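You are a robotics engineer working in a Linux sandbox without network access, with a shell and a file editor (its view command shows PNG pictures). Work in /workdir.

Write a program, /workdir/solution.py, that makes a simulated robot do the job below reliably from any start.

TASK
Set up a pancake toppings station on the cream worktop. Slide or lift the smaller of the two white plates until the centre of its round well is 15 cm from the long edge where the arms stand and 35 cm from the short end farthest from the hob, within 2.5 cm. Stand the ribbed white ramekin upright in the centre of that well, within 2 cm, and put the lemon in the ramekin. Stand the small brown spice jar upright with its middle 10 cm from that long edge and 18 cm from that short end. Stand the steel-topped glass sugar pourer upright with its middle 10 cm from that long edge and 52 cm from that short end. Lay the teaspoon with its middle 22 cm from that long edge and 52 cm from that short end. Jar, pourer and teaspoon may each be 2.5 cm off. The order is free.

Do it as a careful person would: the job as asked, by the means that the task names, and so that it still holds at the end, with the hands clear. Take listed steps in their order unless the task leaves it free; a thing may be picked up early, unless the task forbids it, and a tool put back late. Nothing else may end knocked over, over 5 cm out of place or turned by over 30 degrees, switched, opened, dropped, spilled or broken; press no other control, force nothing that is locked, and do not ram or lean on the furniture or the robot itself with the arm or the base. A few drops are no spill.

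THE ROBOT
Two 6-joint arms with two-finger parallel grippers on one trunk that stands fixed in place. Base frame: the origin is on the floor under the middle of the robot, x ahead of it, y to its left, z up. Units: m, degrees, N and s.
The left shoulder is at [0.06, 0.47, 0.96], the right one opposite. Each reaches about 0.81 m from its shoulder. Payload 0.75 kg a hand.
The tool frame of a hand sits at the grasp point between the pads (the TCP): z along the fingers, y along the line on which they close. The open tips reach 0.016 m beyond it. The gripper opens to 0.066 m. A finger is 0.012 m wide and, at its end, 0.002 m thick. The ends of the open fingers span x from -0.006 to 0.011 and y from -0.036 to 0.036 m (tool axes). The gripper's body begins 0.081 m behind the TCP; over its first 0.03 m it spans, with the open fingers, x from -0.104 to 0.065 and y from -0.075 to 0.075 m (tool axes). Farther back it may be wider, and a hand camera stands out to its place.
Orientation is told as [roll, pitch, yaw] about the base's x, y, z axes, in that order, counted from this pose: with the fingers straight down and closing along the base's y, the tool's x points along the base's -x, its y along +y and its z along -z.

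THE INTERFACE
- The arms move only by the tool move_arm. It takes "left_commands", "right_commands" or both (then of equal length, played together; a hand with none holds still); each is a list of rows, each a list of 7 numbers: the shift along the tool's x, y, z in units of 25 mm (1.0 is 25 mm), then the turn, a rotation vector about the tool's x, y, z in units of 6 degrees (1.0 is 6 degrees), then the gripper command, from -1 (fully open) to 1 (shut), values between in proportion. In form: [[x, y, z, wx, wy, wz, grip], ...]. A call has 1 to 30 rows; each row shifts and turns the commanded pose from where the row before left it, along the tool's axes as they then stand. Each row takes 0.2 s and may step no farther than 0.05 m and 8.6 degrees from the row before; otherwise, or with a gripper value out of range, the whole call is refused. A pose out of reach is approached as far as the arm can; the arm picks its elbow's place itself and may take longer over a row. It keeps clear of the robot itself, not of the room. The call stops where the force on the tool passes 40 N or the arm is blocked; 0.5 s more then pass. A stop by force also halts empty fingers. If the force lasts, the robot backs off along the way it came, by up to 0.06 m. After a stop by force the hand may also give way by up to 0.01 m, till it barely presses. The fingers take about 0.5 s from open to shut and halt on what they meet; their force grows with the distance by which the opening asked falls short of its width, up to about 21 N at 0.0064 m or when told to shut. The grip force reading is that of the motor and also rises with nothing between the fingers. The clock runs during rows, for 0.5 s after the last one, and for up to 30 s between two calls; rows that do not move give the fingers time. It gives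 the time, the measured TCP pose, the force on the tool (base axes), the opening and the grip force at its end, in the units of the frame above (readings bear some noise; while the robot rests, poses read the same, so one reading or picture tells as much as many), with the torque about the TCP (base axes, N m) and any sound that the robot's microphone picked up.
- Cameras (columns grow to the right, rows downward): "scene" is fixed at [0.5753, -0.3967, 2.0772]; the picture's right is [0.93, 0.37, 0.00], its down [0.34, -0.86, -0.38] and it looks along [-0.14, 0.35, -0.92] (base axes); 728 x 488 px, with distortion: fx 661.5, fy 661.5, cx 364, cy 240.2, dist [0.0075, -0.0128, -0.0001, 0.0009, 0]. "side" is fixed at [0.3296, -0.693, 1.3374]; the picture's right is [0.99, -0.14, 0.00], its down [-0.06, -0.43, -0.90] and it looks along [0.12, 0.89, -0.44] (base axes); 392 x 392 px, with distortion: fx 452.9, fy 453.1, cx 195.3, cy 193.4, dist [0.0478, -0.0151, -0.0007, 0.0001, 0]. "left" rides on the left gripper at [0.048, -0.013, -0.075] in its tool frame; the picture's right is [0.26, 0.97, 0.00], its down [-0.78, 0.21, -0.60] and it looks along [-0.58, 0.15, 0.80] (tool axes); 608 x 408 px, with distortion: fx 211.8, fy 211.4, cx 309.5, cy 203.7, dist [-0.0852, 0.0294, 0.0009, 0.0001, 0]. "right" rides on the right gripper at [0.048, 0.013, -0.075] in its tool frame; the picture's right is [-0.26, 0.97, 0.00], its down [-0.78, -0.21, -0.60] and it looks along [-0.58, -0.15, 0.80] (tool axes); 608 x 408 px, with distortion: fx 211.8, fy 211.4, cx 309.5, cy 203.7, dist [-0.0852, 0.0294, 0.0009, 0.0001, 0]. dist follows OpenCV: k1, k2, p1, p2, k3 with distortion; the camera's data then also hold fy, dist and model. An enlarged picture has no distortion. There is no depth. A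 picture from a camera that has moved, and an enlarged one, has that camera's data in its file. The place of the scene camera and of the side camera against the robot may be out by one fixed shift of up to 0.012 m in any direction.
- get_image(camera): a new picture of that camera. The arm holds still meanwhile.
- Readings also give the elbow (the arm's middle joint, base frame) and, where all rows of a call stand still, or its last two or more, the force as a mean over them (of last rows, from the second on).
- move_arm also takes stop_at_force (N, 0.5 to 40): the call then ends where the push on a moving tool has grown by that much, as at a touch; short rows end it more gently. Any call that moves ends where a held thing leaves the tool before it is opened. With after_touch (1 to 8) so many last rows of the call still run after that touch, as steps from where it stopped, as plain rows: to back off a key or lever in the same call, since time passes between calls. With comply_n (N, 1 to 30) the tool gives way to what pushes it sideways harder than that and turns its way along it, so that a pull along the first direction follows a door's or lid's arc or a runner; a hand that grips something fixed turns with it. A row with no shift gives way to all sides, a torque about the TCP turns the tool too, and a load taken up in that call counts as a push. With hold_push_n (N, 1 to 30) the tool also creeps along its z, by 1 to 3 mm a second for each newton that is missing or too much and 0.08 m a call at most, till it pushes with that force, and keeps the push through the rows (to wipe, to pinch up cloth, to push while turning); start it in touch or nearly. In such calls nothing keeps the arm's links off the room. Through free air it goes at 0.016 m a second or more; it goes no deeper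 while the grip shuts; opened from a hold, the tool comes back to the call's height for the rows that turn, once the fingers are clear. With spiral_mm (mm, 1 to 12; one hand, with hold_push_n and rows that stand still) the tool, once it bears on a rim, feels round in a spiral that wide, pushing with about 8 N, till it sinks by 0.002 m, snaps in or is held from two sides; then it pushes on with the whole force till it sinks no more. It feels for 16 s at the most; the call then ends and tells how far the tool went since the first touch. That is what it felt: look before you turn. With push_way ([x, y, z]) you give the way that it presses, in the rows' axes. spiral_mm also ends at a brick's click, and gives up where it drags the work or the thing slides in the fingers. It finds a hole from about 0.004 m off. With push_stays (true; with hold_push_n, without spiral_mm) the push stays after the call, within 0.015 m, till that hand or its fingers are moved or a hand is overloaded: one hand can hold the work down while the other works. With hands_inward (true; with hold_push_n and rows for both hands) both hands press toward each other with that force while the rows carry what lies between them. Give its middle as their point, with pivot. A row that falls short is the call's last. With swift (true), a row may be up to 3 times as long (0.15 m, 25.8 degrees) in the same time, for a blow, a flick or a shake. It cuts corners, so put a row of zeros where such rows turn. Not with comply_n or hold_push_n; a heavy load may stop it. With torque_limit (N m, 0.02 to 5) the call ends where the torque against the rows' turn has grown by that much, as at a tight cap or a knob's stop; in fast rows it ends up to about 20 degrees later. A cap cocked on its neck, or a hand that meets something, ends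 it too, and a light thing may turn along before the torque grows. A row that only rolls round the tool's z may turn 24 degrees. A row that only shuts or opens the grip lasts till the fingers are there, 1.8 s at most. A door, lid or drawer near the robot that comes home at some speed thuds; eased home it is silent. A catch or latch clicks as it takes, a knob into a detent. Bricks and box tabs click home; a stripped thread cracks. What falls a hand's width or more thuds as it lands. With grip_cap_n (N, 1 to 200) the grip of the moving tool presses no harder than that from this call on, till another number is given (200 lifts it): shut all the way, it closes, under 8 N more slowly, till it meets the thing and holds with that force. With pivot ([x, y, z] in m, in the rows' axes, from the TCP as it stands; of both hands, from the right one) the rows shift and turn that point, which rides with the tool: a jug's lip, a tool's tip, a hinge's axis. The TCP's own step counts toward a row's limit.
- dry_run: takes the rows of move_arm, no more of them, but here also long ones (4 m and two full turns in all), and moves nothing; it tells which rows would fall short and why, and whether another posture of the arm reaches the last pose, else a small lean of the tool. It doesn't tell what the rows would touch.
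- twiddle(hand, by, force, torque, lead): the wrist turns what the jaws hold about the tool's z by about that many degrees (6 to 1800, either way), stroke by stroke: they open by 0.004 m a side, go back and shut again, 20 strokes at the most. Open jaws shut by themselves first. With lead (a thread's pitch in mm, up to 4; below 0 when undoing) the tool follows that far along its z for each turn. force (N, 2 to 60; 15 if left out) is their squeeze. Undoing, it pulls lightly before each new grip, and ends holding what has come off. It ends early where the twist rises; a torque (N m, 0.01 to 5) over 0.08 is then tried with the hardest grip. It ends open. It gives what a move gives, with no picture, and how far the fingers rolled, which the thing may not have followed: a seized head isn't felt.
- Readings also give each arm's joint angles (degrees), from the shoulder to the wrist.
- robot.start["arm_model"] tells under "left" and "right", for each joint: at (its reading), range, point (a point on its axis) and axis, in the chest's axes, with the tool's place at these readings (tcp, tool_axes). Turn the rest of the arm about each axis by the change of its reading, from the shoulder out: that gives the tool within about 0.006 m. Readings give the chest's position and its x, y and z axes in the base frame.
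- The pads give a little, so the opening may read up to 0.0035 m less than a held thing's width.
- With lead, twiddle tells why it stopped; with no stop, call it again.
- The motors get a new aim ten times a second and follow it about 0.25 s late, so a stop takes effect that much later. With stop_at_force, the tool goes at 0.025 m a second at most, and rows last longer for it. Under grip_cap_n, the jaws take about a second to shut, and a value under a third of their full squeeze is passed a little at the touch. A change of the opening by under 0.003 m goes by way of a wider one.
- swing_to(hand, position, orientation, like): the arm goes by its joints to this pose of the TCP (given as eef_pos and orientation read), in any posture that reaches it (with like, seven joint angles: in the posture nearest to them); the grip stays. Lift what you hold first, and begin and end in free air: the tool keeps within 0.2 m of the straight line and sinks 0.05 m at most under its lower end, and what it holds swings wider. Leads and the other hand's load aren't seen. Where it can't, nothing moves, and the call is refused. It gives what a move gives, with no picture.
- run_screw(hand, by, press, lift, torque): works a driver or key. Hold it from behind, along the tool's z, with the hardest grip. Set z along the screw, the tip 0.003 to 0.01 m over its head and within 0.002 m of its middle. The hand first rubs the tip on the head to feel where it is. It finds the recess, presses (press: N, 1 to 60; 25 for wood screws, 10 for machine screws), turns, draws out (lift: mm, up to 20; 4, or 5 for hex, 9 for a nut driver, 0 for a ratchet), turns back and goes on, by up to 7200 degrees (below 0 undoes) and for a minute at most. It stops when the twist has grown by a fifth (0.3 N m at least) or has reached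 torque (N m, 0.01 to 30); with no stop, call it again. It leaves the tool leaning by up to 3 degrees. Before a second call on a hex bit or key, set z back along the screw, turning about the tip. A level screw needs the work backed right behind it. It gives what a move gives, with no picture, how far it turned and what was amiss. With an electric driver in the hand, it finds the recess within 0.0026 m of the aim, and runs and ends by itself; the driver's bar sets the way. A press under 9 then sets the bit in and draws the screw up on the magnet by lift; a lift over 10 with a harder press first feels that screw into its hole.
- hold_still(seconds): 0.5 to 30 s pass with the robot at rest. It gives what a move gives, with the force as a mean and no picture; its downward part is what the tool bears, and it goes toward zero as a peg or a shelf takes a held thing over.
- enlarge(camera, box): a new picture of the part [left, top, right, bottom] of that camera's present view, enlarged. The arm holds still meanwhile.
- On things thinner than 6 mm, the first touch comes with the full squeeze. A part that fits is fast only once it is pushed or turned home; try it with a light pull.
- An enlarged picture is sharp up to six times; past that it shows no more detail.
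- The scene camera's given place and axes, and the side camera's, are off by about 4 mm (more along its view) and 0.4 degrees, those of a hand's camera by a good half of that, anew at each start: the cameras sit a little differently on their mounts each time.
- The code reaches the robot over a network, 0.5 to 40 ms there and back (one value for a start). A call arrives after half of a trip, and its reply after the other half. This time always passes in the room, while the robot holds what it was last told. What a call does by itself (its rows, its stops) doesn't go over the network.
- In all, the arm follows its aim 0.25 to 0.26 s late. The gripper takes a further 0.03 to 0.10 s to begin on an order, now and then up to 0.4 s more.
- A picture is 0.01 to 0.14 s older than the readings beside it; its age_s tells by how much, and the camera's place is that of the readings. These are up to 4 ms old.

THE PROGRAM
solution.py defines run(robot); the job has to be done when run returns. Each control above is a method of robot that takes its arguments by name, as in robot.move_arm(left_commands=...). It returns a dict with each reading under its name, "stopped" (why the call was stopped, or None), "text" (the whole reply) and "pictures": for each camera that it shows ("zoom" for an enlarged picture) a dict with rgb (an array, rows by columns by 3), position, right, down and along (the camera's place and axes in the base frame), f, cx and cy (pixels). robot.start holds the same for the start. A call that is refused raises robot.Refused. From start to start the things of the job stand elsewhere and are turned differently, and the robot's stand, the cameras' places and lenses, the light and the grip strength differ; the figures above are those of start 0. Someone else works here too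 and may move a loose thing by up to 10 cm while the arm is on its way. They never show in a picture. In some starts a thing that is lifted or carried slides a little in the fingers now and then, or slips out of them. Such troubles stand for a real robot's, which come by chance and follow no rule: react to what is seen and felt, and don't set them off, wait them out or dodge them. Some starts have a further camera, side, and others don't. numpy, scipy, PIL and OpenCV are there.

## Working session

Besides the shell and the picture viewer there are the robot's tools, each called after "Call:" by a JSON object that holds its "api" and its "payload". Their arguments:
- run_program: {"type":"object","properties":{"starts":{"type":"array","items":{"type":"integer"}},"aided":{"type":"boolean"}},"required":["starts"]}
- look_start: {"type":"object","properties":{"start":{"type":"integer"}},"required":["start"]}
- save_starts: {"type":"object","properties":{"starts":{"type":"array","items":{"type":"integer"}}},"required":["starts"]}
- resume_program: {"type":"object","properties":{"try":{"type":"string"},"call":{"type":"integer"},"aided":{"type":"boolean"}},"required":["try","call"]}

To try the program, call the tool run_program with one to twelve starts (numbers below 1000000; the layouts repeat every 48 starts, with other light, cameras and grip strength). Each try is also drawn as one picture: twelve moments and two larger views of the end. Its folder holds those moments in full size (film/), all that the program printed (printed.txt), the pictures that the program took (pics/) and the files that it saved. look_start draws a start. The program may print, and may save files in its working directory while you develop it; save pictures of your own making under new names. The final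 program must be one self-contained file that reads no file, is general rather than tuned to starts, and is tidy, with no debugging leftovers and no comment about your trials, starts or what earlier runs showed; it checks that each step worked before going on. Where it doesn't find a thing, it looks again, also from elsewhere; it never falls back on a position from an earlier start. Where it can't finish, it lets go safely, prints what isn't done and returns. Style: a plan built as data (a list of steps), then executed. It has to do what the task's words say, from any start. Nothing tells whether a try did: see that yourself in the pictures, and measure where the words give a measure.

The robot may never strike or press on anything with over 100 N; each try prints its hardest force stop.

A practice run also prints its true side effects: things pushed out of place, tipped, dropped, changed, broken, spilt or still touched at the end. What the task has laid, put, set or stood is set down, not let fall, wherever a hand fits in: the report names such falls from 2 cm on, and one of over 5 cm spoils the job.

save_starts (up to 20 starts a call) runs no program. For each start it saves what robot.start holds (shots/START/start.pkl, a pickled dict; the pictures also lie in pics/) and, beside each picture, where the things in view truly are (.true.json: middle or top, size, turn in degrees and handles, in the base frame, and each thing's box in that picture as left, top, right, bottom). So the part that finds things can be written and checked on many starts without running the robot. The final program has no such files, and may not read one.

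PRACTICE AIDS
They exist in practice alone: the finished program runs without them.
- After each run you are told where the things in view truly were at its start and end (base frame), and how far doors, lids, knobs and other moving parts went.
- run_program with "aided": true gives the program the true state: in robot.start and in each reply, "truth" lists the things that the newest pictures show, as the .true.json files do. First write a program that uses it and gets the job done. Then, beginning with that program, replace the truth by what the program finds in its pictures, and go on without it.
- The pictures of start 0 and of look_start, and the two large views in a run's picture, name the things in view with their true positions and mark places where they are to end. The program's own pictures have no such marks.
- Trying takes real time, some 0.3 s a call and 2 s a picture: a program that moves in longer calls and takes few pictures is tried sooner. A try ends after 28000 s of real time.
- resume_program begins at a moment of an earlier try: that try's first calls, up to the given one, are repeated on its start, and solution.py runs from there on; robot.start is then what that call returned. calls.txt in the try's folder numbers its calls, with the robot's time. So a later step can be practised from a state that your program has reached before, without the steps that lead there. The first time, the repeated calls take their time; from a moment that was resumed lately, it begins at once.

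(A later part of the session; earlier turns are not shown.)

```bash
cd /workdir && cat src/c_view.py src/d_survey.py
```

```text
# ---------------------------------------------------------------- pictures

def sample(image, uv):
    return cv2.remap(image, uv.astype(np.float32), None, cv2.INTER_LINEAR)


def outline(cloud, eye, count=72):
    """Points and tangents along the outline of a convex cloud, evenly spaced as seen from the eye."""
    rays = unit(cloud - eye)
    ahead = unit(rays.mean(0))
    for k in range(1, 40):
        if (rays @ ahead).min() < 0.05:
            ahead = unit(ahead + rays[(rays @ ahead).argmin()] / (k + 2))
    across = unit(np.cross(ahead, [1, 0.3, 0.1]))
    uv = rays @ np.column_stack([across, np.cross(ahead, across)]) / np.maximum(rays @ ahead, 1e-3)[:, None]
    hull = cv2.convexHull((uv * 1e4).astype(np.float32), returnPoints=False)[:, 0]
    hull = np.r_[hull, hull[0]]
    arc = np.r_[0, np.cumsum(norm(np.diff(rays[hull], axis=0)))]
    even = np.linspace(0, arc[-1], count, endpoint=False)
    points = np.column_stack([np.interp(even, arc, cloud[hull, i]) for i in range(3)])
    return points, unit(np.roll(points, -1, 0) - np.roll(points, 1, 0))


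def cues(rgb, reference):
    """Brightness and the two tints of each pixel."""
    red, green, blue = np.moveaxis(rgb / np.maximum(reference, 1).astype(np.float32), 2, 0)
    bright = (red + green) / 2
    scale = 0.15 + 0.85 * bright
    return np.dstack([bright, (green - blue) / scale, (red - green) / scale])


def edge_line(a, b, eye, count):
    """Points and tangents from a to b, evenly spaced as seen from the eye."""
    tangent = unit(b - a)
    foot = (eye - a) @ tangent
    distance = norm(eye - a - foot * tangent)
    ends = np.arctan((np.array([0, norm(b - a)]) - foot) / distance)
    along = foot + distance * np.tan(np.linspace(*ends, count))
    return a + along[:, None] * tangent, np.tile(tangent, (count, 1))


@dataclass
class Match:
    """Points of a model's outline, paired with the edge that a picture shows near them."""
    points: np.ndarray
    pixels: np.ndarray
    normals: np.ndarray
    score: float    # 0 to 1: how clearly the edge shows where the outline is in view
    share: float    # how much of the outline is in view

    def misfit(self, view, moved=np.eye(4)):
        return ((view.project(apply(moved, self.points)) - self.pixels) * self.normals).sum(1)


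class View:
    """A picture with its camera."""

    def __init__(self, picture):
        self.rgb = np.asarray(picture["rgb"], np.float32)
        self.pose = shift(picture["position"])
        axes = np.column_stack([picture["right"], picture["down"], picture["along"]])
        self.pose[:3, :3] = Rotation.from_matrix(axes).as_matrix()
        self.focal = np.array([picture["f"], picture.get("fy", picture["f"])])
        self.centre = np.array([picture["cx"], picture["cy"]]) - 0.5
        self.dist = np.array(picture.get("dist", np.zeros(5)), float)
        self.usable = np.ones(self.rgb.shape[:2], np.float32)
        self.colour = cues(self.rgb, np.percentile(self.rgb[::4, ::4], 85, axis=(0, 1)))

    @property
    def eye(self):
        return self.pose[:3, 3]

    def seen_from(self, pose):
        view = copy.copy(self)
        view.pose = pose
        return view

    def without(self, *clouds, margin):
        """The view with what the convex clouds cover, and so many pixels around it, left out."""
        view = copy.copy(self)
        covered = np.zeros(self.usable.shape, np.uint8)
        for cloud in clouds:
            cv2.fillConvexPoly(covered, cv2.convexHull(self.project(cloud).clip(-3000, 3000).astype(np.int32)), 1)
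        view.usable = self.usable * (1 - cv2.dilate(covered, np.ones((2 * margin + 1,) * 2, np.uint8)))
        return view

    def project(self, points):
        local = (points - self.eye) @ self.pose[:3, :3]
        x, y = (local[..., i] / np.maximum(local[..., 2], 1e-4) for i in (0, 1))
        k1, k2, p1, p2, k3 = self.dist
        r2 = x * x + y * y
        gain = 1 + r2 * (k1 + r2 * (k2 + r2 * k3))
        bent = [x * gain + 2 * p1 * x * y + p2 * (r2 + 2 * x * x),
                y * gain + 2 * p2 * x * y + p1 * (r2 + 2 * y * y)]
        return np.stack(bent, -1) * self.focal + self.centre

    def on_plane(self, pixels, z):
        """Where the rays through the pixels meet the level z."""
        flat = ((np.asarray(pixels, float) - self.centre) / self.focal).reshape(-1, 1, 2)
        flat = cv2.undistortPoints(flat, np.eye(3), self.dist)[:, 0]
        rays = np.column_stack([flat, np.ones(len(flat))]) @ self.pose[:3, :3].T
        return self.eye + rays * ((z - self.eye[2]) / np.minimum(rays[:, 2], -1e-6))[:, None]

    def balance(self, corner):
        """Express the colours relative to the worktop's."""
        u, v = grid(np.arange(4, self.rgb.shape[1], 8), np.arange(4, self.rgb.shape[0], 8))
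        local = apply(np.linalg.inv(corner), self.on_plane(np.column_stack([u, v]), TOP_Z))[:, :2]
        on_top = (local > 0).all(1) & (local < [TOP_WIDTH, WORK_AREA[1]]).all(1) & (self.usable[v, u] > 0)
        if on_top.sum() > 30:
            colours = self.rgb[v[on_top], u[on_top]]
            colours = colours[colours[:, 1] >= np.percentile(colours[:, 1], 35)]
            self.colour = cues(self.rgb, np.median(colours, axis=0))

    def match(self, points, tangents, cue, reach, line=False, blockers=()):
        """Slide an outline by up to reach pixels onto the picture's edges. None if it is out of view."""
        pixels = self.project(points)
        along = unit(self.project(points + 1e-4 * tangents) - pixels)
        normals = np.column_stack([along[:, 1], -along[:, 0]])
        seen = (sample(self.usable, pixels[None])[0] > 0.9) & ((points - self.eye) @ self.pose[:3, 2] > 0.015)
        if len(blockers):
            way = self.eye - points
            steps = np.linspace(0.02, 0.9, 24)[:, None, None] * np.minimum(1, 0.25 / norm(way))[:, None]
            seen &= cylinder_distance(points + steps * way, blockers).min(0) > 0
        if seen.sum() < 10:
            return None
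        points, pixels, normals = points[seen], pixels[seen], normals[seen]

        half = int(1.5 * reach) + 7
        across = pixels[:, None] + np.arange(-half, half + 1)[None, :, None] * normals[:, None]
        step = np.array([[0.15, 0.4, 0.45, 0, -0.45, -0.4, -0.15]], np.float32)
        edge = cv2.filter2D(sample(self.colour, across) @ cue.astype(np.float32), -1, step)
        edge *= cv2.erode(sample(self.usable, across), np.ones((1, 7), np.uint8)) > 0.9
        strength = np.tanh(np.maximum(edge, 0))
        play = int(np.clip(0.0012 * self.focal[0] / norm(points - self.eye).mean(), 1, 4))
        strength = (strength + cv2.dilate(strength, np.ones((1, 2 * play + 1), np.uint8))) / 2

        basis = normals
        if line:
            far = norm(pixels - pixels[0]) / norm(pixels[-1] - pixels[0])
            basis = np.column_stack([1 - far, far])
        slides = np.column_stack(grid(*[np.arange(-reach, reach + 1)] * 2))
        columns = np.rint(slides @ basis.T).astype(int) + half
        rows = np.arange(len(points))
        scores = strength[rows, columns].mean(1)
        best = columns[(scores - 0.03 * (norm(slides) / reach) ** 2).argmax()]
        best = best + edge[rows[:, None], best[:, None] + np.arange(-2, 3)].argmax(1) - 2
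        before, peak, after = (edge[rows, best + k] for k in (-1, 0, 1))
        good = (peak > 0.25) & (peak >= before) & (peak >= after)
        offset = best - half + 0.5 * (before - after) / np.minimum(before - 2 * peak + after, -1e-6)
        found = pixels + offset[:, None] * normals
        return Match(points[good], found[good], normals[good], float(scores.max()), float(seen.mean()))

    def match_thing(self, thing, reach, others=(), pose=None):
        """Matches for those of a thing's parts that are in view and not behind the other things."""
        pose = thing.pose if pose is None else pose
        blockers = cylinders_of(t for t in others if t.name not in (thing.name, "plate", "spoon"))
        found = (self.match(*outline(apply(pose, cloud), self.eye), cue, reach, blockers=blockers)
                 for cloud, cue in thing.kind.parts)
        return [m for m in found if m]

    def match_worktop(self, corner, reach, others=(), edges=3):
        """Matches for the near long edge, the short end and the far long edge."""
        ends = apply(corner, np.array([[0, 0.8, 0], [0, 0, 0], [TOP_WIDTH, 0, 0], [TOP_WIDTH, 1.1, 0]]))
        found = (self.match(*edge_line(ends[k + 1], ends[k], self.eye, 120), 3 * BRIGHT, reach, True,
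                            cylinders_of(others)) for k in range(edges))
        return [m for m in found if m and m.score > 0.4]

    def fit_pose(self, thing, pose, give, reaches, others=()):
        """Refine a thing's pose, which may be off by about the twist give. Returns it and how well it shows."""
        x, score = np.zeros(6), 0.0
        for reach in reaches:
            matches = self.match_thing(thing, reach, others, nudge(pose, x * give))
            if sum(len(m.points) for m in matches) < 12:
                return pose, 0.0
            back = np.linalg.inv(nudge(pose, x * give))
            x = robust_fit(lambda y: [m.misfit(self, nudge(pose, y * give) @ back) for m in matches], x, reach)[0]
            score = np.average([m.score for m in matches], weights=[m.share for m in matches])
        return nudge(pose, x * give), float(score)

    def fit_thing(self, thing, reaches, others=()):
        """The same for a thing at rest."""
        give = np.array([0.02, 0.02, 0, 0, 0, 0.3 if thing.kind.discs else 0])
        pose, score = self.fit_pose(thing, thing.pose, give, reaches, others)
        return Thing(thing.name, pose[:3, 3], yaw_of(pose)), score


def robust_fit(misfits, x, reach):
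    """Least squares that ignores stray edge points. x is in units of its expected size.

    Returns x and its covariance.
    """
    scale = max(0.8, reach / 5)
    for _ in range(6):
        residual = np.concatenate(misfits(x))
        slope = np.column_stack([(np.concatenate(misfits(x + 1e-3 * e)) - residual) / 1e-3 for e in np.eye(len(x))])
        step = np.zeros(len(x))
        for widen in (4, 2, 1, 1):
            weight = 0.15 / (1 + ((residual + slope @ step) / (widen * scale)) ** 2)
            information = slope.T @ (weight[:, None] * slope) + np.eye(len(x))
            step = -np.linalg.solve(information, slope.T @ (weight * residual) + x)
        x = x + step
        if abs(slope @ step).max() < 0.1:
            break
    return x, np.linalg.inv(information)


def cylinders_of(things):
    return np.vstack([np.zeros((0, 4))] + [t.cylinders() for t in things])


def cylinder_distance(points, cylinders):
    """Distance from each point to the nearest of the upright cylinders; negative inside one."""
    nearest = np.full(points.shape[:-1], np.inf, points.dtype)
    for x, y, radius, top in cylinders.tolist():
        beside = np.sqrt((points[..., 0] - x) ** 2 + (points[..., 1] - y) ** 2) - radius
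        above = points[..., 2] - top
        outside = np.sqrt(np.maximum(beside, 0) ** 2 + np.maximum(above, 0) ** 2)
        nearest = np.minimum(nearest, outside + np.minimum(np.maximum(beside, above), 0))
    return nearest


# ---------------------------------------------------------------- finding things

CELL = 0.002    # grid of the plan views in which things are sought
CLEAR_SCORE = 0.42
# How much a place must look like a thing, and how clearly its outline must show there.
EVIDENCE = {"plate": (0.5, 0.6), "ramekin": (0.25, 0.42), "jar": (0.12, 0.6),
            "pourer": (0.35, 0.6), "lemon": (0.4, 0.55), "spoon": (0.45, 0.45)}


def find_corner(view):
    """The worktop's corner as a pose: x runs away from the arms' long edge, y toward the hob.

    The view's camera is corrected on the way, so that the worktop is square and of its true width.
    """
    grey = cv2.GaussianBlur(view.rgb.mean(2), (0, 0), 1).astype(np.uint8)
    bright = cv2.threshold(grey, 0, 1, cv2.THRESH_OTSU)[1]
    border = max(cv2.findContours(bright, cv2.RETR_EXTERNAL, cv2.CHAIN_APPROX_NONE)[0], key=cv2.contourArea)[:, 0]
    border = border[(border > 2).all(1) & (border < np.array(grey.shape[::-1]) - 3).all(1)]
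    if len(border) < 100:
        return None
    points = view.on_plane(border, TOP_Z)

    def candidate(angle):
        local = apply(turn(2, -angle), points)[:, :2]
        least = np.percentile(local, 3, axis=0)
        return (abs(local - least) < 0.004).sum(), turn(2, angle) @ shift([*least, TOP_Z])

    corner = max(map(candidate, np.arange(-30, 30, 0.25) * DEG), key=lambda c: c[0])[1]

    def moved(x):
        return shift([0.02 * x[0], 0.02 * x[1], 0]) @ turn(2, 0.05 * x[2])

    def seen(x):
        return view.seen_from(nudge(view.pose, np.array([0, 0, 0.01 * x[3], 0.004 * x[4], 0.004 * x[5], 0])))

    x = np.zeros(6)
    for reach in (8, 3):
        if len(seen(x).match_worktop(moved(x) @ corner, reach, edges=2)) < 2:
            return None
        matches = seen(x).match_worktop(moved(x) @ corner, reach)
        back = np.linalg.inv(moved(x))
        x = robust_fit(lambda y: [m.misfit(seen(y), moved(y) @ back) for m in matches], x, reach)[0]
    LOG('corner', (moved(x) @ corner)[:3, 3].round(4), x.round(2), len(matches))
    view.pose = seen(x).pose
    return moved(x) @ corner


def plan_view(view, corner, height):
    """The picture laid out on a level grid at a height over the worktop, and the grid's points on the worktop."""
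    x, y = np.meshgrid(np.arange(-0.04, WORK_AREA[0], CELL), np.arange(-0.04, WORK_AREA[1], CELL))
    points = apply(corner, np.dstack([x, y, 0 * x]))
    pixels = view.project(points + height * UP)
    behind = view.eye + (points + height * UP - view.eye) * (view.eye[2] - TOP_Z) / (view.eye[2] - TOP_Z - height)
    on_top = (apply(np.linalg.inv(corner), behind)[..., :2] > 0.004).all(2) & (sample(view.usable, pixels) > 0.9)
    return sample(view.colour, pixels), on_top, points


def stencil(points, size):
    """The filled outline of points about the origin, as a kernel for a plan view."""
    kernel = np.zeros((2 * size + 1,) * 2, np.uint8)
    hull = cv2.convexHull(np.rint((points[:, :2] / CELL + size) * 16).astype(np.int32))
    return cv2.fillConvexPoly(kernel, hull, 1, shift=4).astype(np.float32)


def blob_score(masks, stencils):
    """How fully each mask covers its stencil, and how empty they leave a band around all of these."""
    whole = np.maximum.reduce(stencils)
    band = cv2.dilate(whole, np.ones((11, 11))) - cv2.dilate(whole, np.ones((5, 5)))
    inside = np.prod([cv2.filter2D(m, -1, s / s.sum()).clip(0) for m, s in zip(masks, stencils)], axis=0)
    return inside ** (1 / len(stencils)) - cv2.filter2D(np.maximum.reduce(masks), -1, band / band.sum())


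def ring_score(image, radius):
    """How evenly the image falls off outward across a circle about each cell."""
    size = int(radius / CELL) + 3
    x, y = np.meshgrid(*[np.arange(-size, size + 1, dtype=np.float32)] * 2)
    distance = np.maximum(np.hypot(x, y), 1)
    ring = np.maximum(0, 1 - abs(distance - radius / CELL))
    dx, dy = (cv2.Sobel(image, -1, *order, scale=0.35) for order in ((1, 0), (0, 1)))
    slope = np.hypot(dx, dy) + 1e-6
    return -sum(cv2.filter2D(d * np.tanh(slope) / slope, -1, ring * k / distance / ring.sum())
                for d, k in ((dx, x), (dy, y)))


def likely_places(view, corner, name, least):
    """The few places in the picture that look most like the thing, each with its likeness."""
    kind = KINDS[name]
    height = kind.parts[0][0][:, 2].mean() if kind.discs else kind.parts[0][0][0, 2]
    colour, on_top, points = plan_view(view, corner, height)
    light, yellow, red = np.moveaxis(colour, 2, 0)
    steel = on_top & (red < 0.17) & (yellow < 0.35)
    mask = {"lemon": yellow > 0.45, "jar": (red > 0.18) & (yellow < 0.5), "pourer": steel & (light < 0.55),
            "spoon": steel & (cv2.erode(light, np.ones((2, 2))) < 0.5)}.get(name, on_top).astype(np.float32)

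    yaws = np.zeros(1)
    if kind.discs:
        yaws = np.arange(0, 360, 4) * DEG if name == "spoon" else np.arange(0, 180, 15) * DEG
        size = int(kind.radius / CELL) + 7
        # A spoon's bowl is dark; its handle may as well glint, but always stands out from what is around it.
        contrast = np.clip(4 * cv2.morphologyEx(light, cv2.MORPH_GRADIENT, np.ones((3, 3))) - 0.4, 0, 1) * steel
        masks = [contrast, mask] if name == "spoon" else [mask]
        scores = np.array([blob_score(masks, [stencil(apply(turn(2, yaw), cloud), size) for cloud, _ in kind.parts])
                           for yaw in yaws])
    else:
        rims = [(cloud[0, 0], cue) for cloud, cue in kind.parts if abs(cloud[0, 2] - height) < 0.002]
        disc = stencil(lathe((rims[0][0], 0)), int(kind.radius / CELL) + 1)
        filled = np.clip(2 * cv2.filter2D(mask, -1, disc / disc.sum()), 0, 1)
        scores = np.mean([ring_score(colour @ cue, radius) for radius, cue in rims], axis=0)[None] * filled

    best, places = scores.max(0), []
    floor = max(least, 0.6 * best.max())
    while len(places) < 3 and best.max() > floor:
        cell = np.unravel_index(best.argmax(), best.shape)
        places.append((Thing(name, points[cell], yaws[scores[:, cell[0], cell[1]].argmax()]), best[cell]))
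        best[norm(points - points[cell]) < 0.02] = 0
    return places


def rest_height(thing, others):
    return max([TOP_Z] + [t.at[2] + t.kind.floor for t in others if t.bears(thing)])


def find_thing(view, corner, name, others, expected=None, caution=0.0):
    """The thing as the picture shows it, or None. The others may hide parts of it or lie under it.

    The place where it is expected is examined too, however little it looks like the thing at first sight.
    """
    taken = [apply(t.pose, np.vstack([cloud for cloud, _ in t.kind.parts])) for t in others if not t.kind.floor]
    least_likeness, least_score = EVIDENCE[name]
    places = likely_places(view.without(*taken, margin=2), corner, name, least_likeness + caution)
    found = []
    for thing, likeness in places + ([(expected, least_likeness)] if expected else []):
        ray = view.eye - thing.at
        thing = replace(thing, at=thing.at + ray / ray[2] * (rest_height(thing, others) - thing.at[2]))
        thing, score = view.fit_thing(thing, (5, 3, 2), others)
        if score > least_score:
            found.append((score + likeness, thing))
        LOG('   cand', name, thing.at.round(3), round(float(likeness), 2), round(score, 2))
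    return max(found, key=lambda f: f[0])[1] if found else None
```

```bash
cd /workdir && cat src/e_arm.py
```

```text
# ---------------------------------------------------------------- the arms

OPEN = 0.066
DOWN = turn(1, np.pi)   # fingers straight down
FRICTION = np.array([0.16, 1.0, 0.4, 0.2, 0.25, 0.2]) * DEG     # how far each joint trails its aim
JOINT_RANGE = np.array([[-170, -150, 24, -110, 15, -150], [170, -11, 150, 110, 121, 150]]) * DEG
EASY_RANGE = np.array([[-120, -120, 50, -30, 35, -50], [120, -18, 125, 30, 105, 50]]) * DEG
STRETCHED = 58 * DEG        # with the elbow straighter than this, friction alone may read as a large force
TRAVEL_Z = TOP_Z + 0.17     # an empty hand crosses the worktop wholly above this


class Setback(Exception):
    """A step cannot go on as it was planned."""


def hand_balls(opening):
    """The room a hand takes, as centres in its tool frame and radii. The fingers come first, from their ends."""
    finger = [(0.003, 0.002, 0.011, 0.005), (0.002, 0.005, 0.0, 0.009), (0, 0.010, -0.016, 0.014),
              (0, 0.015, -0.04, 0.023), (0, 0.017, -0.065, 0.028)]
    fingers = [(x, side * y, z, r) for x, y, z, r in finger for side in (-1, 1)]
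    rail = [(x, y, -0.098, 0.022) for x in (-0.012, 0.012) for y in (-0.06, -0.03, 0.03, 0.06)]
    cameras = [(0.05, -0.013, -0.078, 0.017), (0.05, 0.013, -0.078, 0.017), (-0.075, 0, -0.11, 0.036)]
    balls = np.array(fingers + rail + cameras + [(0, 0, -0.125, 0.04), (0, 0, -0.19, 0.047)])
    spread = np.sign(balls[:, :3]) * [0, 0.5, 0] * (np.arange(len(balls)) < len(fingers))[:, None]
    return balls[:, :3] + np.multiply.outer(opening, spread), balls[:, 3]


def fingertip_outline(side, eye):
    """Points and tangents on the outline that an open finger's end shows to the hand camera (tool frame)."""
    corners = np.array([(12.1, 11, -4), (8.2, 2, 16), (8.2, 0.3, 16), (-1.7, 0.3, 16), (-12, 3, -14)]) / 1000
    corners = (corners + [0, OPEN / 2, 0]) * [1, side, 1]
    lines = [edge_line(*corners[[i, j][::side]], eye, 14) for i, j in ((0, 1), (2, 3), (3, 4))]
    return np.vstack([points[1:-1] for points, _ in lines]), -np.vstack([tangents[1:-1] for _, tangents in lines])


class Arm:
    """One arm. Its poses are true ones, in the map's frame: the readings plus the error that its camera finds."""

    def __init__(self, robot, side):
        self.robot, self.side = robot, side
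        self.sign = 1 if side == "left" else -1
        model = robot.start["arm_model"][side]
        joints = np.array([model["point"][i] for i in (1, 3, 5)] + [model["tcp"]])
        self.shoulder = joints[0] + robot.start["chest position"]
        self.lengths = norm(np.diff(joints, axis=0))
        self.error = np.zeros(9)    # six joint offsets and a shift
        self.doubt = np.diag(np.r_[np.array([1, 1, 1, 2.5, 2.5, 2.5]) * DEG, 0.012, 0.012, 0.003] ** 2)
        self.read(robot.start)
        self.aim = self.pose
        self.opening = OPEN
        self.lead = np.zeros(6)
        self.heading = np.zeros(6)
        self.corner = None
        self.looked_at = None
        self.mount = np.linalg.inv(self.pose) @ View(robot.start["pictures"][side]).pose
        self.mount[:3, 3] = 0.048, -0.013 * self.sign, -0.076

    def read(self, reply):
        pose = shift(reply[f"{self.side}_eef_pos"])
        pose[:3, :3] = Rotation.from_euler("xyz", reply[f"{self.side}_orientation"], degrees=True).as_matrix()
        self.joints = self.inverse(pose @ DOWN)
        self.width = reply[f"{self.side}_gripper_width"]

    # -- kinematics

    def forward(self, joints):
        pose = shift(self.shoulder)
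        upper, fore, hand = self.lengths
        for k, (axis, length) in enumerate(((2, 0), (1, upper), (1, fore), (0, 0), (1, 0), (0, hand))):
            pose = pose @ turn(axis, joints[..., k]) @ shift([length, 0, 0])
        return pose @ turn(1, np.pi / 2)

    def wrist(self, poses):
        return poses[..., :3, 3] - self.lengths[2] * poses[..., :3, 2] - self.shoulder

    def inverse(self, poses):
        upper, fore, _ = self.lengths
        wrist = self.wrist(poses)
        swing = np.arctan2(wrist[..., 1], wrist[..., 0])
        elbow = np.arccos(np.clip((norm(wrist) ** 2 - upper ** 2 - fore ** 2) / (2 * upper * fore), -1, 1))
        pitch = -np.arcsin(unit(wrist)[..., 2]) - np.arctan2(fore * np.sin(elbow), upper + fore * np.cos(elbow))
        m = turn(1, -pitch - elbow) @ turn(2, -swing) @ poses @ turn(1, -np.pi / 2)
        return np.stack([swing, pitch, elbow, np.arctan2(m[..., 1, 0], -m[..., 2, 0]),
                         np.arccos(np.clip(m[..., 0, 0], -1, 1)), np.arctan2(m[..., 0, 1], m[..., 0, 2])], -1)

    def pose_with(self, error):
        return shift(error[6:]) @ self.forward(self.joints + error[:6])

    @property
    def pose(self):
        return self.pose_with(self.error)

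    def joints_for(self, poses):
        return self.inverse(shift(-self.error[6:]) @ poses) - self.error[:6]

    def strain(self, poses):
        """How awkward the poses are for the arm: 0 when easy, 1 or more near a limit, infinite past it."""
        joints = self.joints_for(poses)
        excess = ((joints[..., None, :] - EASY_RANGE) / (JOINT_RANGE - EASY_RANGE)).max(-2).clip(0)
        stretch = (35 - joints[..., 2] / DEG).clip(0) / 5
        return np.where(excess.max(-1) > 1, np.inf, (excess ** 2).sum(-1) + stretch)

    def within_reach(self, poses, reach=0.592):
        """The poses drawn in level toward the shoulder until the wrist is no farther from it than that."""
        wrist = self.wrist(poses) - self.error[6:]
        outward = wrist * [1, 1, 0]
        excess = norm(outward) - np.sqrt(np.maximum(reach ** 2 - wrist[..., 2] ** 2, 0))
        return shift(-np.maximum(excess, 0)[..., None] * unit(outward)) @ poses

    def above(self, poses):
        """The poses raised to travelling height."""
        balls, radii = hand_balls(OPEN)
        lowest = (poses[..., 2, :3] @ balls.T - radii).min(-1) + poses[..., 2, 3]
        return self.within_reach(shift(np.maximum(TRAVEL_Z - lowest, 0)[..., None] * UP) @ poses, 0.565)

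    def balls(self, poses, opening):
        """The room that hand and forearm take at each of the poses, as centres and radii."""
        swing, pitch = self.inverse(poses)[:, :2].T
        elbow = (turn(2, swing) @ turn(1, pitch))[:, :3, 0] * self.lengths[0]
        forearm = self.shoulder + np.linspace(self.wrist(poses), elbow, 6, axis=1)[:, 1:4]
        centres, radii = hand_balls(opening)
        return np.hstack([apply(poses, centres), forearm]), np.r_[radii, [0.04] * 3]

    def on_worktop(self, points):
        """The points as distances from the long edge, from the short end and from the top."""
        return (points - self.corner[:3, 3]) @ self.corner[:3, :3]

    def facing(self, x, y, z, tilt=0.0):
        """The pose at a point with the hand turned away from the shoulder."""
        bearing = np.arctan2(y - self.shoulder[1], x - self.shoulder[0])
        return shift([x, y, z]) @ turn(2, bearing) @ turn(1, -tilt) @ DOWN

    # -- motion

    def send(self, aims, **options):
        rows = []
        for aim in aims:
            twist = twist_between(self.aim, aim)
            count = int(max(norm(twist[:3]) / 0.048, norm(twist[3:]) / (8.3 * DEG))) + 1
            for _ in range(count):
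                local = twist.reshape(2, 3) @ self.aim[:3, :3] / count / [[0.025], [6 * DEG]]
                rows.append(local.ravel().tolist() + [float(1 - 2 * self.opening / OPEN)])
                self.aim = nudge(self.aim, twist / count)
        for first in range(0, len(rows), 30):
            reply = self.robot.move_arm(**{f"{self.side}_commands": rows[first:first + 30]}, **options)
            self.read(reply)
            if reply["stopped"] or "out of reach" in reply["text"]:
                self.aim = self.forward(self.joints)
                raise Setback(reply["stopped"] or "out of reach")

    def excuse(self, stop):
        """Pass on a stop, unless the friction of a stretched arm may explain it."""
        if "force" not in str(stop) or self.joints[2] > STRETCHED:
            raise stop

    def follow(self, path, speed, free=True):
        """Go along the path. After a move through free air, what lies between aim and reading is the new lead."""
        for _ in range(4):
            try:
                self.play(path, speed)
                break
            except Setback as stop:
                self.excuse(stop)
                self.lead[:3] /= 2
                speed = min(speed, 0.025)
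                reached = norm(path[:, :3, 3] - self.pose[:3, 3]).argmin()
                path = straight(self.pose, *path[min(reached + 1, len(path) - 1):])
        else:
            raise Setback("the arm does not get on")
        if free:
            self.lead = twist_between(self.forward(self.joints + FRICTION * self.heading), self.aim)
            if self.opening > 0:    # an empty hand hardly sags; rather, the record of its aim has drifted
                self.aim = shift(-self.lead[:3]) @ self.aim
                self.lead[:3] = 0
        LOG('  mv', self.side[0], path[-1][:3, 3].round(3), 'err', (twist_between(path[-1], self.pose) * [1e3, 1e3, 1e3, 57, 57, 57]).round(1), 'q', (self.joints / DEG).round(), 'lead', (self.lead[:3] * 1e3).round(), 'h', self.heading[1:3].round(1), '' if free else 'contact', 'F', np.round(_D.last[self.side + '_contact_force']))

    def play(self, path, speed):
        """Send the path in stretches that start and end gently, with each joint's aim ahead by its friction."""
        joints = self.joints_for(self.within_reach(path, 0.596))
        seconds = np.maximum(norm(np.diff(path[:, :3, 3], axis=0)) / speed, norm(np.diff(joints, axis=0)) / 0.5)
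        clock = np.r_[0, np.cumsum(seconds + 1e-6)]
        stretches = np.linspace(0, clock[-1], int(clock[-1] / 5) + 2)
        before = self.joints
        for begin, end in zip(stretches, stretches[1:]):
            phase = np.linspace(0, 1, int((end - begin) / 0.2) + 4)[1:]
            aims = []
            for moment in begin + (end - begin) * phase ** 2 * (3 - 2 * phase):
                now = np.array([np.interp(moment, clock, column) for column in joints.T])
                self.heading = np.clip(self.heading + (now - before) / (0.2 * DEG), -1, 1)
                aims.append(nudge(self.forward(now + FRICTION * self.heading), self.lead))
                before = now
            self.send(aims)

    def settle(self, pose, within):
        """Close in on the pose, without bearing down on what may be in the way."""
        lowered = 0.0
        for _ in range(4):
            miss = pose[:3, 3] - self.pose[:3, 3]
            lowered -= miss[2]
            if norm(miss) < within or lowered > 0.02:
                break
            self.follow(straight(self.pose, pose), 0.03)
        if norm(pose[:3, 3] - self.pose[:3, 3]) > within + 0.01:
            raise Setback("the hand does not get to its place")

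    def touch_down(self, pose, newtons=4):
        self.follow(straight(self.pose, pose), 0.03, free=False)
        self.sink(newtons)

    def sink(self, newtons):
        """Sink until the hand presses lightly on what is under it."""
        for rows in (10, 5, 5, 5, 5, 5, 5):
            height = self.pose[2, 3]
            try:
                self.send([self.aim] * rows, hold_push_n=newtons, push_way=(-self.aim[2, :3]).tolist())
            except Setback as stop:
                self.excuse(stop)
                continue
            sunk = height - self.pose[2, 3]
            self.aim = shift(-(sunk + 0.003) * UP) @ self.aim
            LOG('  sunk', round(sunk * 1e3, 1), 'z', self.pose[2, 3].round(4), _D.last[self.side + '_contact_force'])
            if sunk < 0.001:
                return
        raise Setback("the hand finds nothing to bear on")

    def go(self, pose, speed=0.08, within=0.01):
        self.follow(straight(self.pose, pose), speed)
        self.settle(pose, within)

    def travel(self, pose):
        """Rise, then cross over everything to the pose at travelling height."""
        ends = self.inverse(self.above(np.array([self.pose, pose])))
        path = self.above(self.forward(np.linspace(*ends, 30)))
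        if norm(path[0, :3, 3] - self.pose[:3, 3]) > 0.01:
            self.follow(straight(self.pose, path[0]), 0.1)
        self.follow(straight(self.pose, *path[1:]), 0.14)

    def park(self):
        """Leave the worktop, so that the scene camera sees all of it."""
        pose = self.facing(0.14, 0.2 * self.sign, TOP_Z + 0.25)
        if not self.heading.any():
            self.follow(straight(self.pose, self.above(shift(0.04 * UP) @ self.pose)), 0.08)
        if norm(self.pose[:3, 3] - pose[:3, 3]) > 0.03:
            self.travel(pose)
        if self.opening < OPEN:
            self.grip(OPEN)

    def grip(self, opening):
        """Open or shut the fingers. They may halt on a scrape or on a thing that rolls over; then they go on."""
        self.opening = opening
        for _ in range(3):
            with suppress(Setback):
                self.send([self.aim] * 3)
                break
        LOG('  grip', self.side[0], round(opening, 4), '->', self.width)

    # -- the hand camera

    def picture(self):
        """A picture in the tool frame, with the fingers masked."""
        view = View(self.robot.get_image(camera=self.side)["pictures"][self.side]).seen_from(self.mount)
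        if self.looked_at is None:
            view.pose = self.mount = self.find_mount(view)
        finger = np.array([(-4, 0, 16), (8, 0, 16), (8, 3, 16), (16, 25, -35), (28, 4, -45), (28, 30, -45),
                           (30, 30, -70), (-28, 5, -60), (-28, 5, -90)]) / 1000 + [0, self.width / 2, 0]
        return view.without(finger, finger * [1, -1, 1], margin=6)

    def find_mount(self, view):
        """Where the camera sits on the hand, from the open fingertips."""
        def seen(x):
            return view.seen_from(nudge(self.mount, x * np.repeat([0.003, 0.005], 3)))

        x = np.zeros(6)
        for reach in (14, 4, 3):
            matches = [seen(x).match(*fingertip_outline(side, view.eye), -4 * BRIGHT, reach) for side in (-1, 1)]
            if not all(m and m.score > 0.4 for m in matches):
                return self.mount
            x = robust_fit(lambda y: [m.misfit(seen(y)) for m in matches], x, reach)[0]
        LOG('  mount', self.side[0], (x * 3).round(1), [round(m.score, 2) for m in matches])
        return seen(x).pose

    def look(self, things, load=()):
        """Take a picture and find the hand's place in it from the worktop's edges and the things.

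        The load, which is the parts of what the hand holds in its tool frame, may hide some of these.
        """
        whole = self.picture()
        view = whole.without(*load, margin=12)
        first = self.looked_at is None
        travelled = 0 if first else min(1, 0.15 + 2 * norm(self.joints - self.looked_at))
        self.looked_at = self.joints
        self.doubt += np.diag((travelled * np.r_[np.repeat([0.25, 0.6], 3) * DEG, [0.001] * 3]) ** 2)
        spread = np.linalg.cholesky(self.doubt)

        def seen(x):
            return view.seen_from(self.pose_with(self.error + spread @ x) @ self.mount)

        x, doubt = np.zeros(9), np.eye(9)
        view = seen(x)
        view.balance(self.corner)
        for reach in (28, 10, 4, 3) if first else (12, 5, 3):
            now = seen(x)
            matches = now.match_worktop(self.corner, reach, things)
            matches += [m for t in things for m in now.match_thing(t, reach, things) if m.score > CLEAR_SCORE]
            if matches:
                x, doubt = robust_fit(lambda y: [m.misfit(at) for at in [seen(y)] for m in matches], x, reach)
        view = seen(x)
        LOG('  look', self.side[0], 'jump', (twist_between(self.pose, self.pose_with(self.error + spread @ x)) * [1e3, 1e3, 1e3, 57, 57, 57]).round(1), 'n', len(matches), 'res', [float(np.median(abs(m.misfit(view))).round(1)) for m in matches if len(m.points)], 'e', ((self.error + spread @ x) * ([57] * 6 + [1e3] * 3)).round(1))
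        self.error, self.doubt = self.error + spread @ x, spread @ doubt @ spread.T
        view.usable = whole.usable
        SNAP(view, things)
        return view
```

```bash
cd /workdir && cat src/f_ways.py
```

```text
# ---------------------------------------------------------------- choosing a way

HOVER = 0.075   # the hand comes in along its fingers from this far off
CARRY_LIFT = 0.024
WORST_COST = 9.0    # poses that cost more are not considered


@dataclass(frozen=True)
class Grip:
    """How the hand takes a kind of thing. Angles are in degrees here."""
    points: dict            # the places on it that the fingers may take, each with its cost
    opening: float          # the least on the way in and out
    held: tuple = ()        # least and greatest opening with the thing in the fingers; none if it is slid
    depth: float = 0.0      # of the taken place beyond the TCP
    tilt: float = 60        # greatest tilt of the fingers about the closing line
    leans: tuple = (0,)     # slopes of the closing line
    skew: tuple = (np.inf, np.inf)      # how far from square to a long thing the fingers close with ease, and at most
    touches: bool = False   # the fingertips go down until they touch
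    sag: float = 0.0        # of the arm under its weight
    lift_reach: float = 1   # with the hand's body farther out than this, the shoulder cannot lift it


GRIPS = {
    "plate": Grip({(0.035, 0, 0.007): 0, (0, 0, 0.007): 0.3, (0.064, 0, 0.01): 0.6, (0.075, 0, 0.014): 1.2}, 0.01,
                  depth=0.016, tilt=45, touches=True),
    "ramekin": Grip({(0, 0.042, 0.037): 0}, 0.036, (0.001, 0.016), tilt=45),
    "jar": Grip({(0, 0, 0.062): 0}, OPEN, (0.031, 0.048), tilt=70),
    "pourer": Grip({(0, 0, 0.112): 0}, OPEN, (0.044, 0.064), tilt=70, sag=0.012, lift_reach=0.578),
    "lemon": Grip({(0, 0, 0.0283): 0}, OPEN, (0.044, 0.063), depth=0.007, leans=tuple(range(-40, 41, 10)), skew=(18, 40)),
    "spoon": Grip({(-0.035, 0, 0.001): 0, (-0.02, 0, 0.001): 0.3, (0, 0, 0.001): 0.6, (-0.046, 0, 0.001): 1}, 0.028,
                  (0.0006, 0.012), depth=0.016, tilt=55, leans=(-20, -10, 0, 10, 20), skew=(50, 60), touches=True),
}


@dataclass
class Way:
    """How an arm moves a thing."""
    cost: float
    arm: Arm
    result: Thing       # the thing as it will then lie
    take: np.ndarray    # the hand's pose for taking it
    put: np.ndarray     # and for leaving it
    hold: np.ndarray    # its pose in the hand
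    opening: float


def after(things, way):
    """The things as they will lie after the way is gone."""
    old, new = things[way.result.name], way.result
    borne = {name: replace(t, at=t.at + new.at - old.at) for name, t in things.items() if old.bears(t)}
    return {**things, **borne, new.name: new}


def backed(poses, distance):
    return poses @ shift([0, 0, -distance])


def squeeze(gap, least, enough):
    """Cost of a narrow gap: 0 when it is enough, 1 at the least, infinite below that."""
    return np.where(gap < least, np.inf, ((enough - gap).clip(0) / (enough - least)) ** 2)


def foot_gap(kind, poses, obstacles):
    """The gap between a thing, at each of the poses, and the nearest of the obstacles."""
    foot = np.array([(x, 0, 0, r) for x, r in kind.footprint])
    return (cylinder_distance(apply(poses, foot[:, :3]), cylinders_of(obstacles)) - foot[:, 3]).min(-1)


class Holds:
    """All the ways in which a hand may have a kind of thing, as parallel arrays, in the thing's frame."""

    def __init__(self, name):
        self.grip = grip = GRIPS[name]
        spin, self.tilt, self.lean, point, flip = grid(np.arange(-180, 180, 10), np.arange(-20, grip.tilt + 1, 5),
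                                                       grip.leans, range(len(grip.points)), (0, 1))
        self.contact = 2 * point + flip
        self.spins = turn(2, spin * DEG)
        points = np.array(list(grip.points))[point]
        hand = (turn(2, flip * np.pi) @ turn(0, self.lean * DEG) @ turn(1, -self.tilt * DEG)
                @ DOWN @ shift([-0.003, 0, -grip.depth]))
        self.hands = shift(points) @ hand
        self.takes = self.spins @ self.hands if name == "ramekin" else shift(points) @ self.spins @ hand
        self.openings = np.full(len(spin), grip.opening)
        self.cost = (self.tilt / grip.tilt) ** 2 / 2 + (self.lean / (14 if grip.touches else 56)) ** 2
        self.cost += np.array(list(grip.points.values()))[point]
        easy_skew, greatest_skew = grip.skew
        self.take_cost = self.cost + np.where(abs(spin) > greatest_skew, np.inf, (spin / easy_skew) ** 2)
        if name == "spoon":
            for opening in np.linspace(grip.opening, OPEN, 7):
                self.openings[self.finger_gap(name) < 0.004] = opening
            self.take_cost += squeeze(self.finger_gap(name), 0, 0.004)

    def finger_gap(self, name):
        balls, radii = hand_balls(self.openings)
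        return (cylinder_distance(apply(self.takes, balls), Thing(name, np.zeros(3)).cylinders()) - radii).min(1)

    def price(self, arm, poses, cost, openings, obstacles):
        """The cost plus that of coming down to each pose: strain of the arm, nearness to the worktop and to things."""
        cost = np.where(norm(arm.wrist(poses) - arm.error[6:]) < arm.lengths[:2].sum(), cost, np.inf)
        k = cost < WORST_COST
        cost[k] += arm.strain(poses[k])
        k = cost < WORST_COST
        cost[k] += 0.3 * arm.strain(arm.above(backed(poses[k], HOVER)))
        k = cost < WORST_COST
        balls, radii = arm.balls(poses[k], np.broadcast_to(openings, k.shape)[k])
        heights = balls[..., 2] - radii
        cost[k] += squeeze(heights[:, 8:].min(1) - TOP_Z, 0.004, 0.02)
        if not self.grip.touches:
            cost[k] += squeeze(heights[:, :8].min(1) - TOP_Z, 0.001, 0.008)
        swept = (balls - np.multiply.outer(np.linspace(0, HOVER, 4), poses[k, None, :3, 2])).astype(np.float32)
        cost[k] += squeeze(WORK_AREA[1] - (arm.on_worktop(balls)[..., 1] + radii)[:, :-3].max(1), 0, 0.03)
        for thing in obstacles:
            low = heights.min(0, initial=np.inf) < thing.at[2] + thing.kind.height + 0.03
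            gap = (cylinder_distance(swept[:, :, low], thing.cylinders()) - radii[low]).min((0, 2), initial=np.inf)
            cost[k] += 2 * squeeze(gap, *((0.008, 0.035) if thing.kind.height > 0.08 else (0.001, 0.02)))
        return np.where(cost < WORST_COST, cost, np.inf)


holds_of = lru_cache(Holds)


def slide_way(arm, thing, goal, others):
    """The cheapest way for the arm to press on the thing and draw it straight to the goal, or None."""
    holds, move = holds_of(thing.name), goal - thing.at
    around = [t for t in others if not thing.bears(t)]
    gaps = foot_gap(thing.kind, shift(np.linspace(thing.at, goal, 9)), around)
    takes = shift(thing.at) @ turn(2, np.arctan2(move[1], move[0])) @ holds.takes
    cost = 2 * holds.cost + 2 * squeeze(gaps[1:].min() - min(gaps[0] - 0.005, 0), 0.002, 0.02)
    cost = holds.price(arm, takes, cost, holds.openings, others)
    cost = holds.price(arm, shift(move) @ takes, cost, holds.openings, around)
    k = cost.argmin()
    if not np.isfinite(cost[k]):
        return None
    return Way(cost[k], arm, replace(thing, at=goal), takes[k].copy(), shift(move) @ takes[k],
               np.linalg.inv(holds.takes[k]), holds.openings[k])


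def carry_way(arm, thing, goal, others, taker=None):
    """The cheapest way for the arm to carry the thing to the goal, or None. The taker is to pick it up from there."""
    if any(thing.bears(t) or (t.name == "ramekin" and t.bears(thing)) for t in others):
        return None
    holds = holds_of(thing.name)
    beside = [t for t in others if not t.bears(thing)]
    takes = thing.pose @ holds.takes
    take_cost = holds.price(arm, takes, holds.take_cost, holds.openings, beside)
    i = np.argsort(take_cost)[:min(400, np.isfinite(take_cost).sum())]
    if thing.name == "spoon":
        # The closing fingers swing it square to themselves.
        swung = takes[i] @ np.linalg.inv(holds.hands[i])
        tight = min(foot_gap(thing.kind, thing.pose, beside) - 0.005, 0)
        take_cost[i] += squeeze(foot_gap(thing.kind, swung, beside) - tight, 0.002, 0.02)

    around = [t for t in others if not (t.bears(replace(thing, at=goal)) and goal[2] > t.at[2] + 0.005)]
    # The lemon is longer than the ramekin is wide: it goes in one end first, between level, steep fingers.
    upended = thing.name == "lemon" and len(around) < len(others)
    # The hand's tilt may change on the way, too, with the spoon, which gives in the fingers as it is laid down.
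    tipping = 90 if upended else 15 if thing.name == "spoon" else 0
    style = holds.tilt + 200 * holds.contact + (0 if upended else 2000 * holds.lean)
    lies = shift(goal) @ holds.spins
    put_cost = np.where(np.isin(style, style[i, None] + np.arange(-tipping, tipping + 1, 5)), holds.cost, np.inf)
    j = np.isfinite(put_cost)
    put_cost[j] += 2 * squeeze(foot_gap(thing.kind, lies[j], around), 0.008, 0.03)
    if taker and thing.kind.discs:
        put_cost += 6 * (lies[:, :2, 1] @ unit((goal - taker.shoulder)[:2])) ** 6
    puts = lies @ holds.hands
    put_cost = holds.price(arm, puts, put_cost, holds.grip.opening, around)
    j = np.flatnonzero(np.isfinite(put_cost))

    a, b = np.nonzero(abs(style[i, None] - style[j]) <= tipping)
    swivel = abs(arm.inverse(takes[i])[a, 3::2] - arm.inverse(puts[j])[b, 3::2]).sum(1) / (130 * DEG)
    i, j = i[a], j[b]
    cost = take_cost[i] + put_cost[j] + np.where(swivel > 1, np.inf, swivel ** 2 / 2)
    tipped = abs(holds.tilt[i] - holds.tilt[j])
    if upended:
        cost += (tipped / 35 - 1) ** 2 + (holds.lean[j] / 8) ** 2 + (holds.tilt[j] / 35) ** 4
    else:
        cost += tipped / 10
    if not np.isfinite(cost).any():
        return None
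    i, j = i[cost.argmin()], j[cost.argmin()]
    way = Way(cost.min(), arm, Thing(thing.name, goal, yaw_of(lies[j])), takes[i].copy(), puts[j].copy(),
              np.linalg.inv(holds.hands[i]), holds.openings[i])
    way.cost += carry_route(way, way.take, others)[0]
    return way if way.cost < 2 * WORST_COST else None


def carry_route(way, start, others):
    """The cost and the poses of a path from just over the start to just over the way's end.

    It keeps the thing low and over the worktop, and goes round others where it can. A thing that is
    too far out to be lifted is drawn along the worktop until it is near enough.
    """
    arm, kind, grip = way.arm, way.result.kind, GRIPS[way.result.name]
    twist, phase = twist_between(start, way.put), np.linspace(0, 1, 36)
    direct = np.array([nudge(start, twist * p) for p in phase])
    foot = np.array([(x, 0, kind.height / 2, r) for x, r in kind.footprint])
    direct[:, 2, 3] -= apply(direct @ way.hold, foot[:, :3])[..., 2].min(1) - kind.height / 2 - TOP_Z
    sideways = unit(np.cross(UP, twist[:3]))

    def gaps(path, thing):
        """The gap to the thing from the load at each pose of the path, level and upward."""
        load, cylinders = apply(path @ way.hold, foot[:, :3]), thing.cylinders()
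        level = (norm(load[:, :, None, :2] - cylinders[:, :2]) - cylinders[:, 2] - foot[:, 3:]).min((1, 2))
        return level, load[..., 2].min(1) - kind.height / 2 - cylinders[0, 3]

    def route(early, late, clears):
        bend = 3 * phase * (1 - phase) * (early * (1 - phase) + late * phase)
        path = shift(bend[:, None] * sideways) @ direct
        along = np.r_[0, np.cumsum(norm(np.diff(path[:, :3, 3], axis=0)))]
        margin = np.minimum(0.025, 0.003 + 0.4 * np.minimum(along, along[-1] - along))
        lift = np.zeros(len(path))
        for level, upward in (gaps(path, t) for t in others if t.kind.height < clears):
            lift = np.maximum(lift, -upward * (level < margin))
        lift = (lift - abs(along[:, None] - along)).max(1)
        spare = grip.lift_reach - norm(backed(path, 0.12)[:, :2, 3] - arm.shoulder[:2])
        path = arm.within_reach(shift(np.clip(1.2 * spare, 0, lift + CARRY_LIFT)[:, None] * UP) @ path)
        balls, radii = arm.balls(path, grip.held[1])
        gap = np.min([(cylinder_distance(balls, cylinders_of(others)) - radii).min(1)]
                     + [np.maximum(*gaps(path, t)) for t in others], axis=0)
        x, y, _ = arm.on_worktop((path @ way.hold)[:, :3, 3]).T
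        inside = np.min([x - 0.07, y - 0.07, STATION_LENGTH - kind.radius - y], axis=0)
        danger = (0.8 * margin - gap).max() / 0.008, (min(0, inside[0]) - inside.min()) / 0.01
        cost = along[-1] * (1 + 60 * lift.mean()) + 5 * lift.max() + 0.2 * np.minimum(arm.strain(path), 100).mean()
        cost += 6 * along[-1] * (spare < 0).mean()
        return cost + (np.maximum(danger, 0) ** 2).sum() - norm(twist[:2]), path

    best = route(0, 0, 0.08)
    for step, clears in ((0.06, 0.08), (0.15, 0.08), (0.1, np.inf)):
        if best[0] > (1.0 if step >= 0.1 else 0.05 if kind.height > 0.08 else 0.3):
            best = min(best, *map(route, *grid(*[step * np.arange(-2, 3)] * 2, clears)), key=lambda r: r[0])
    return best
```

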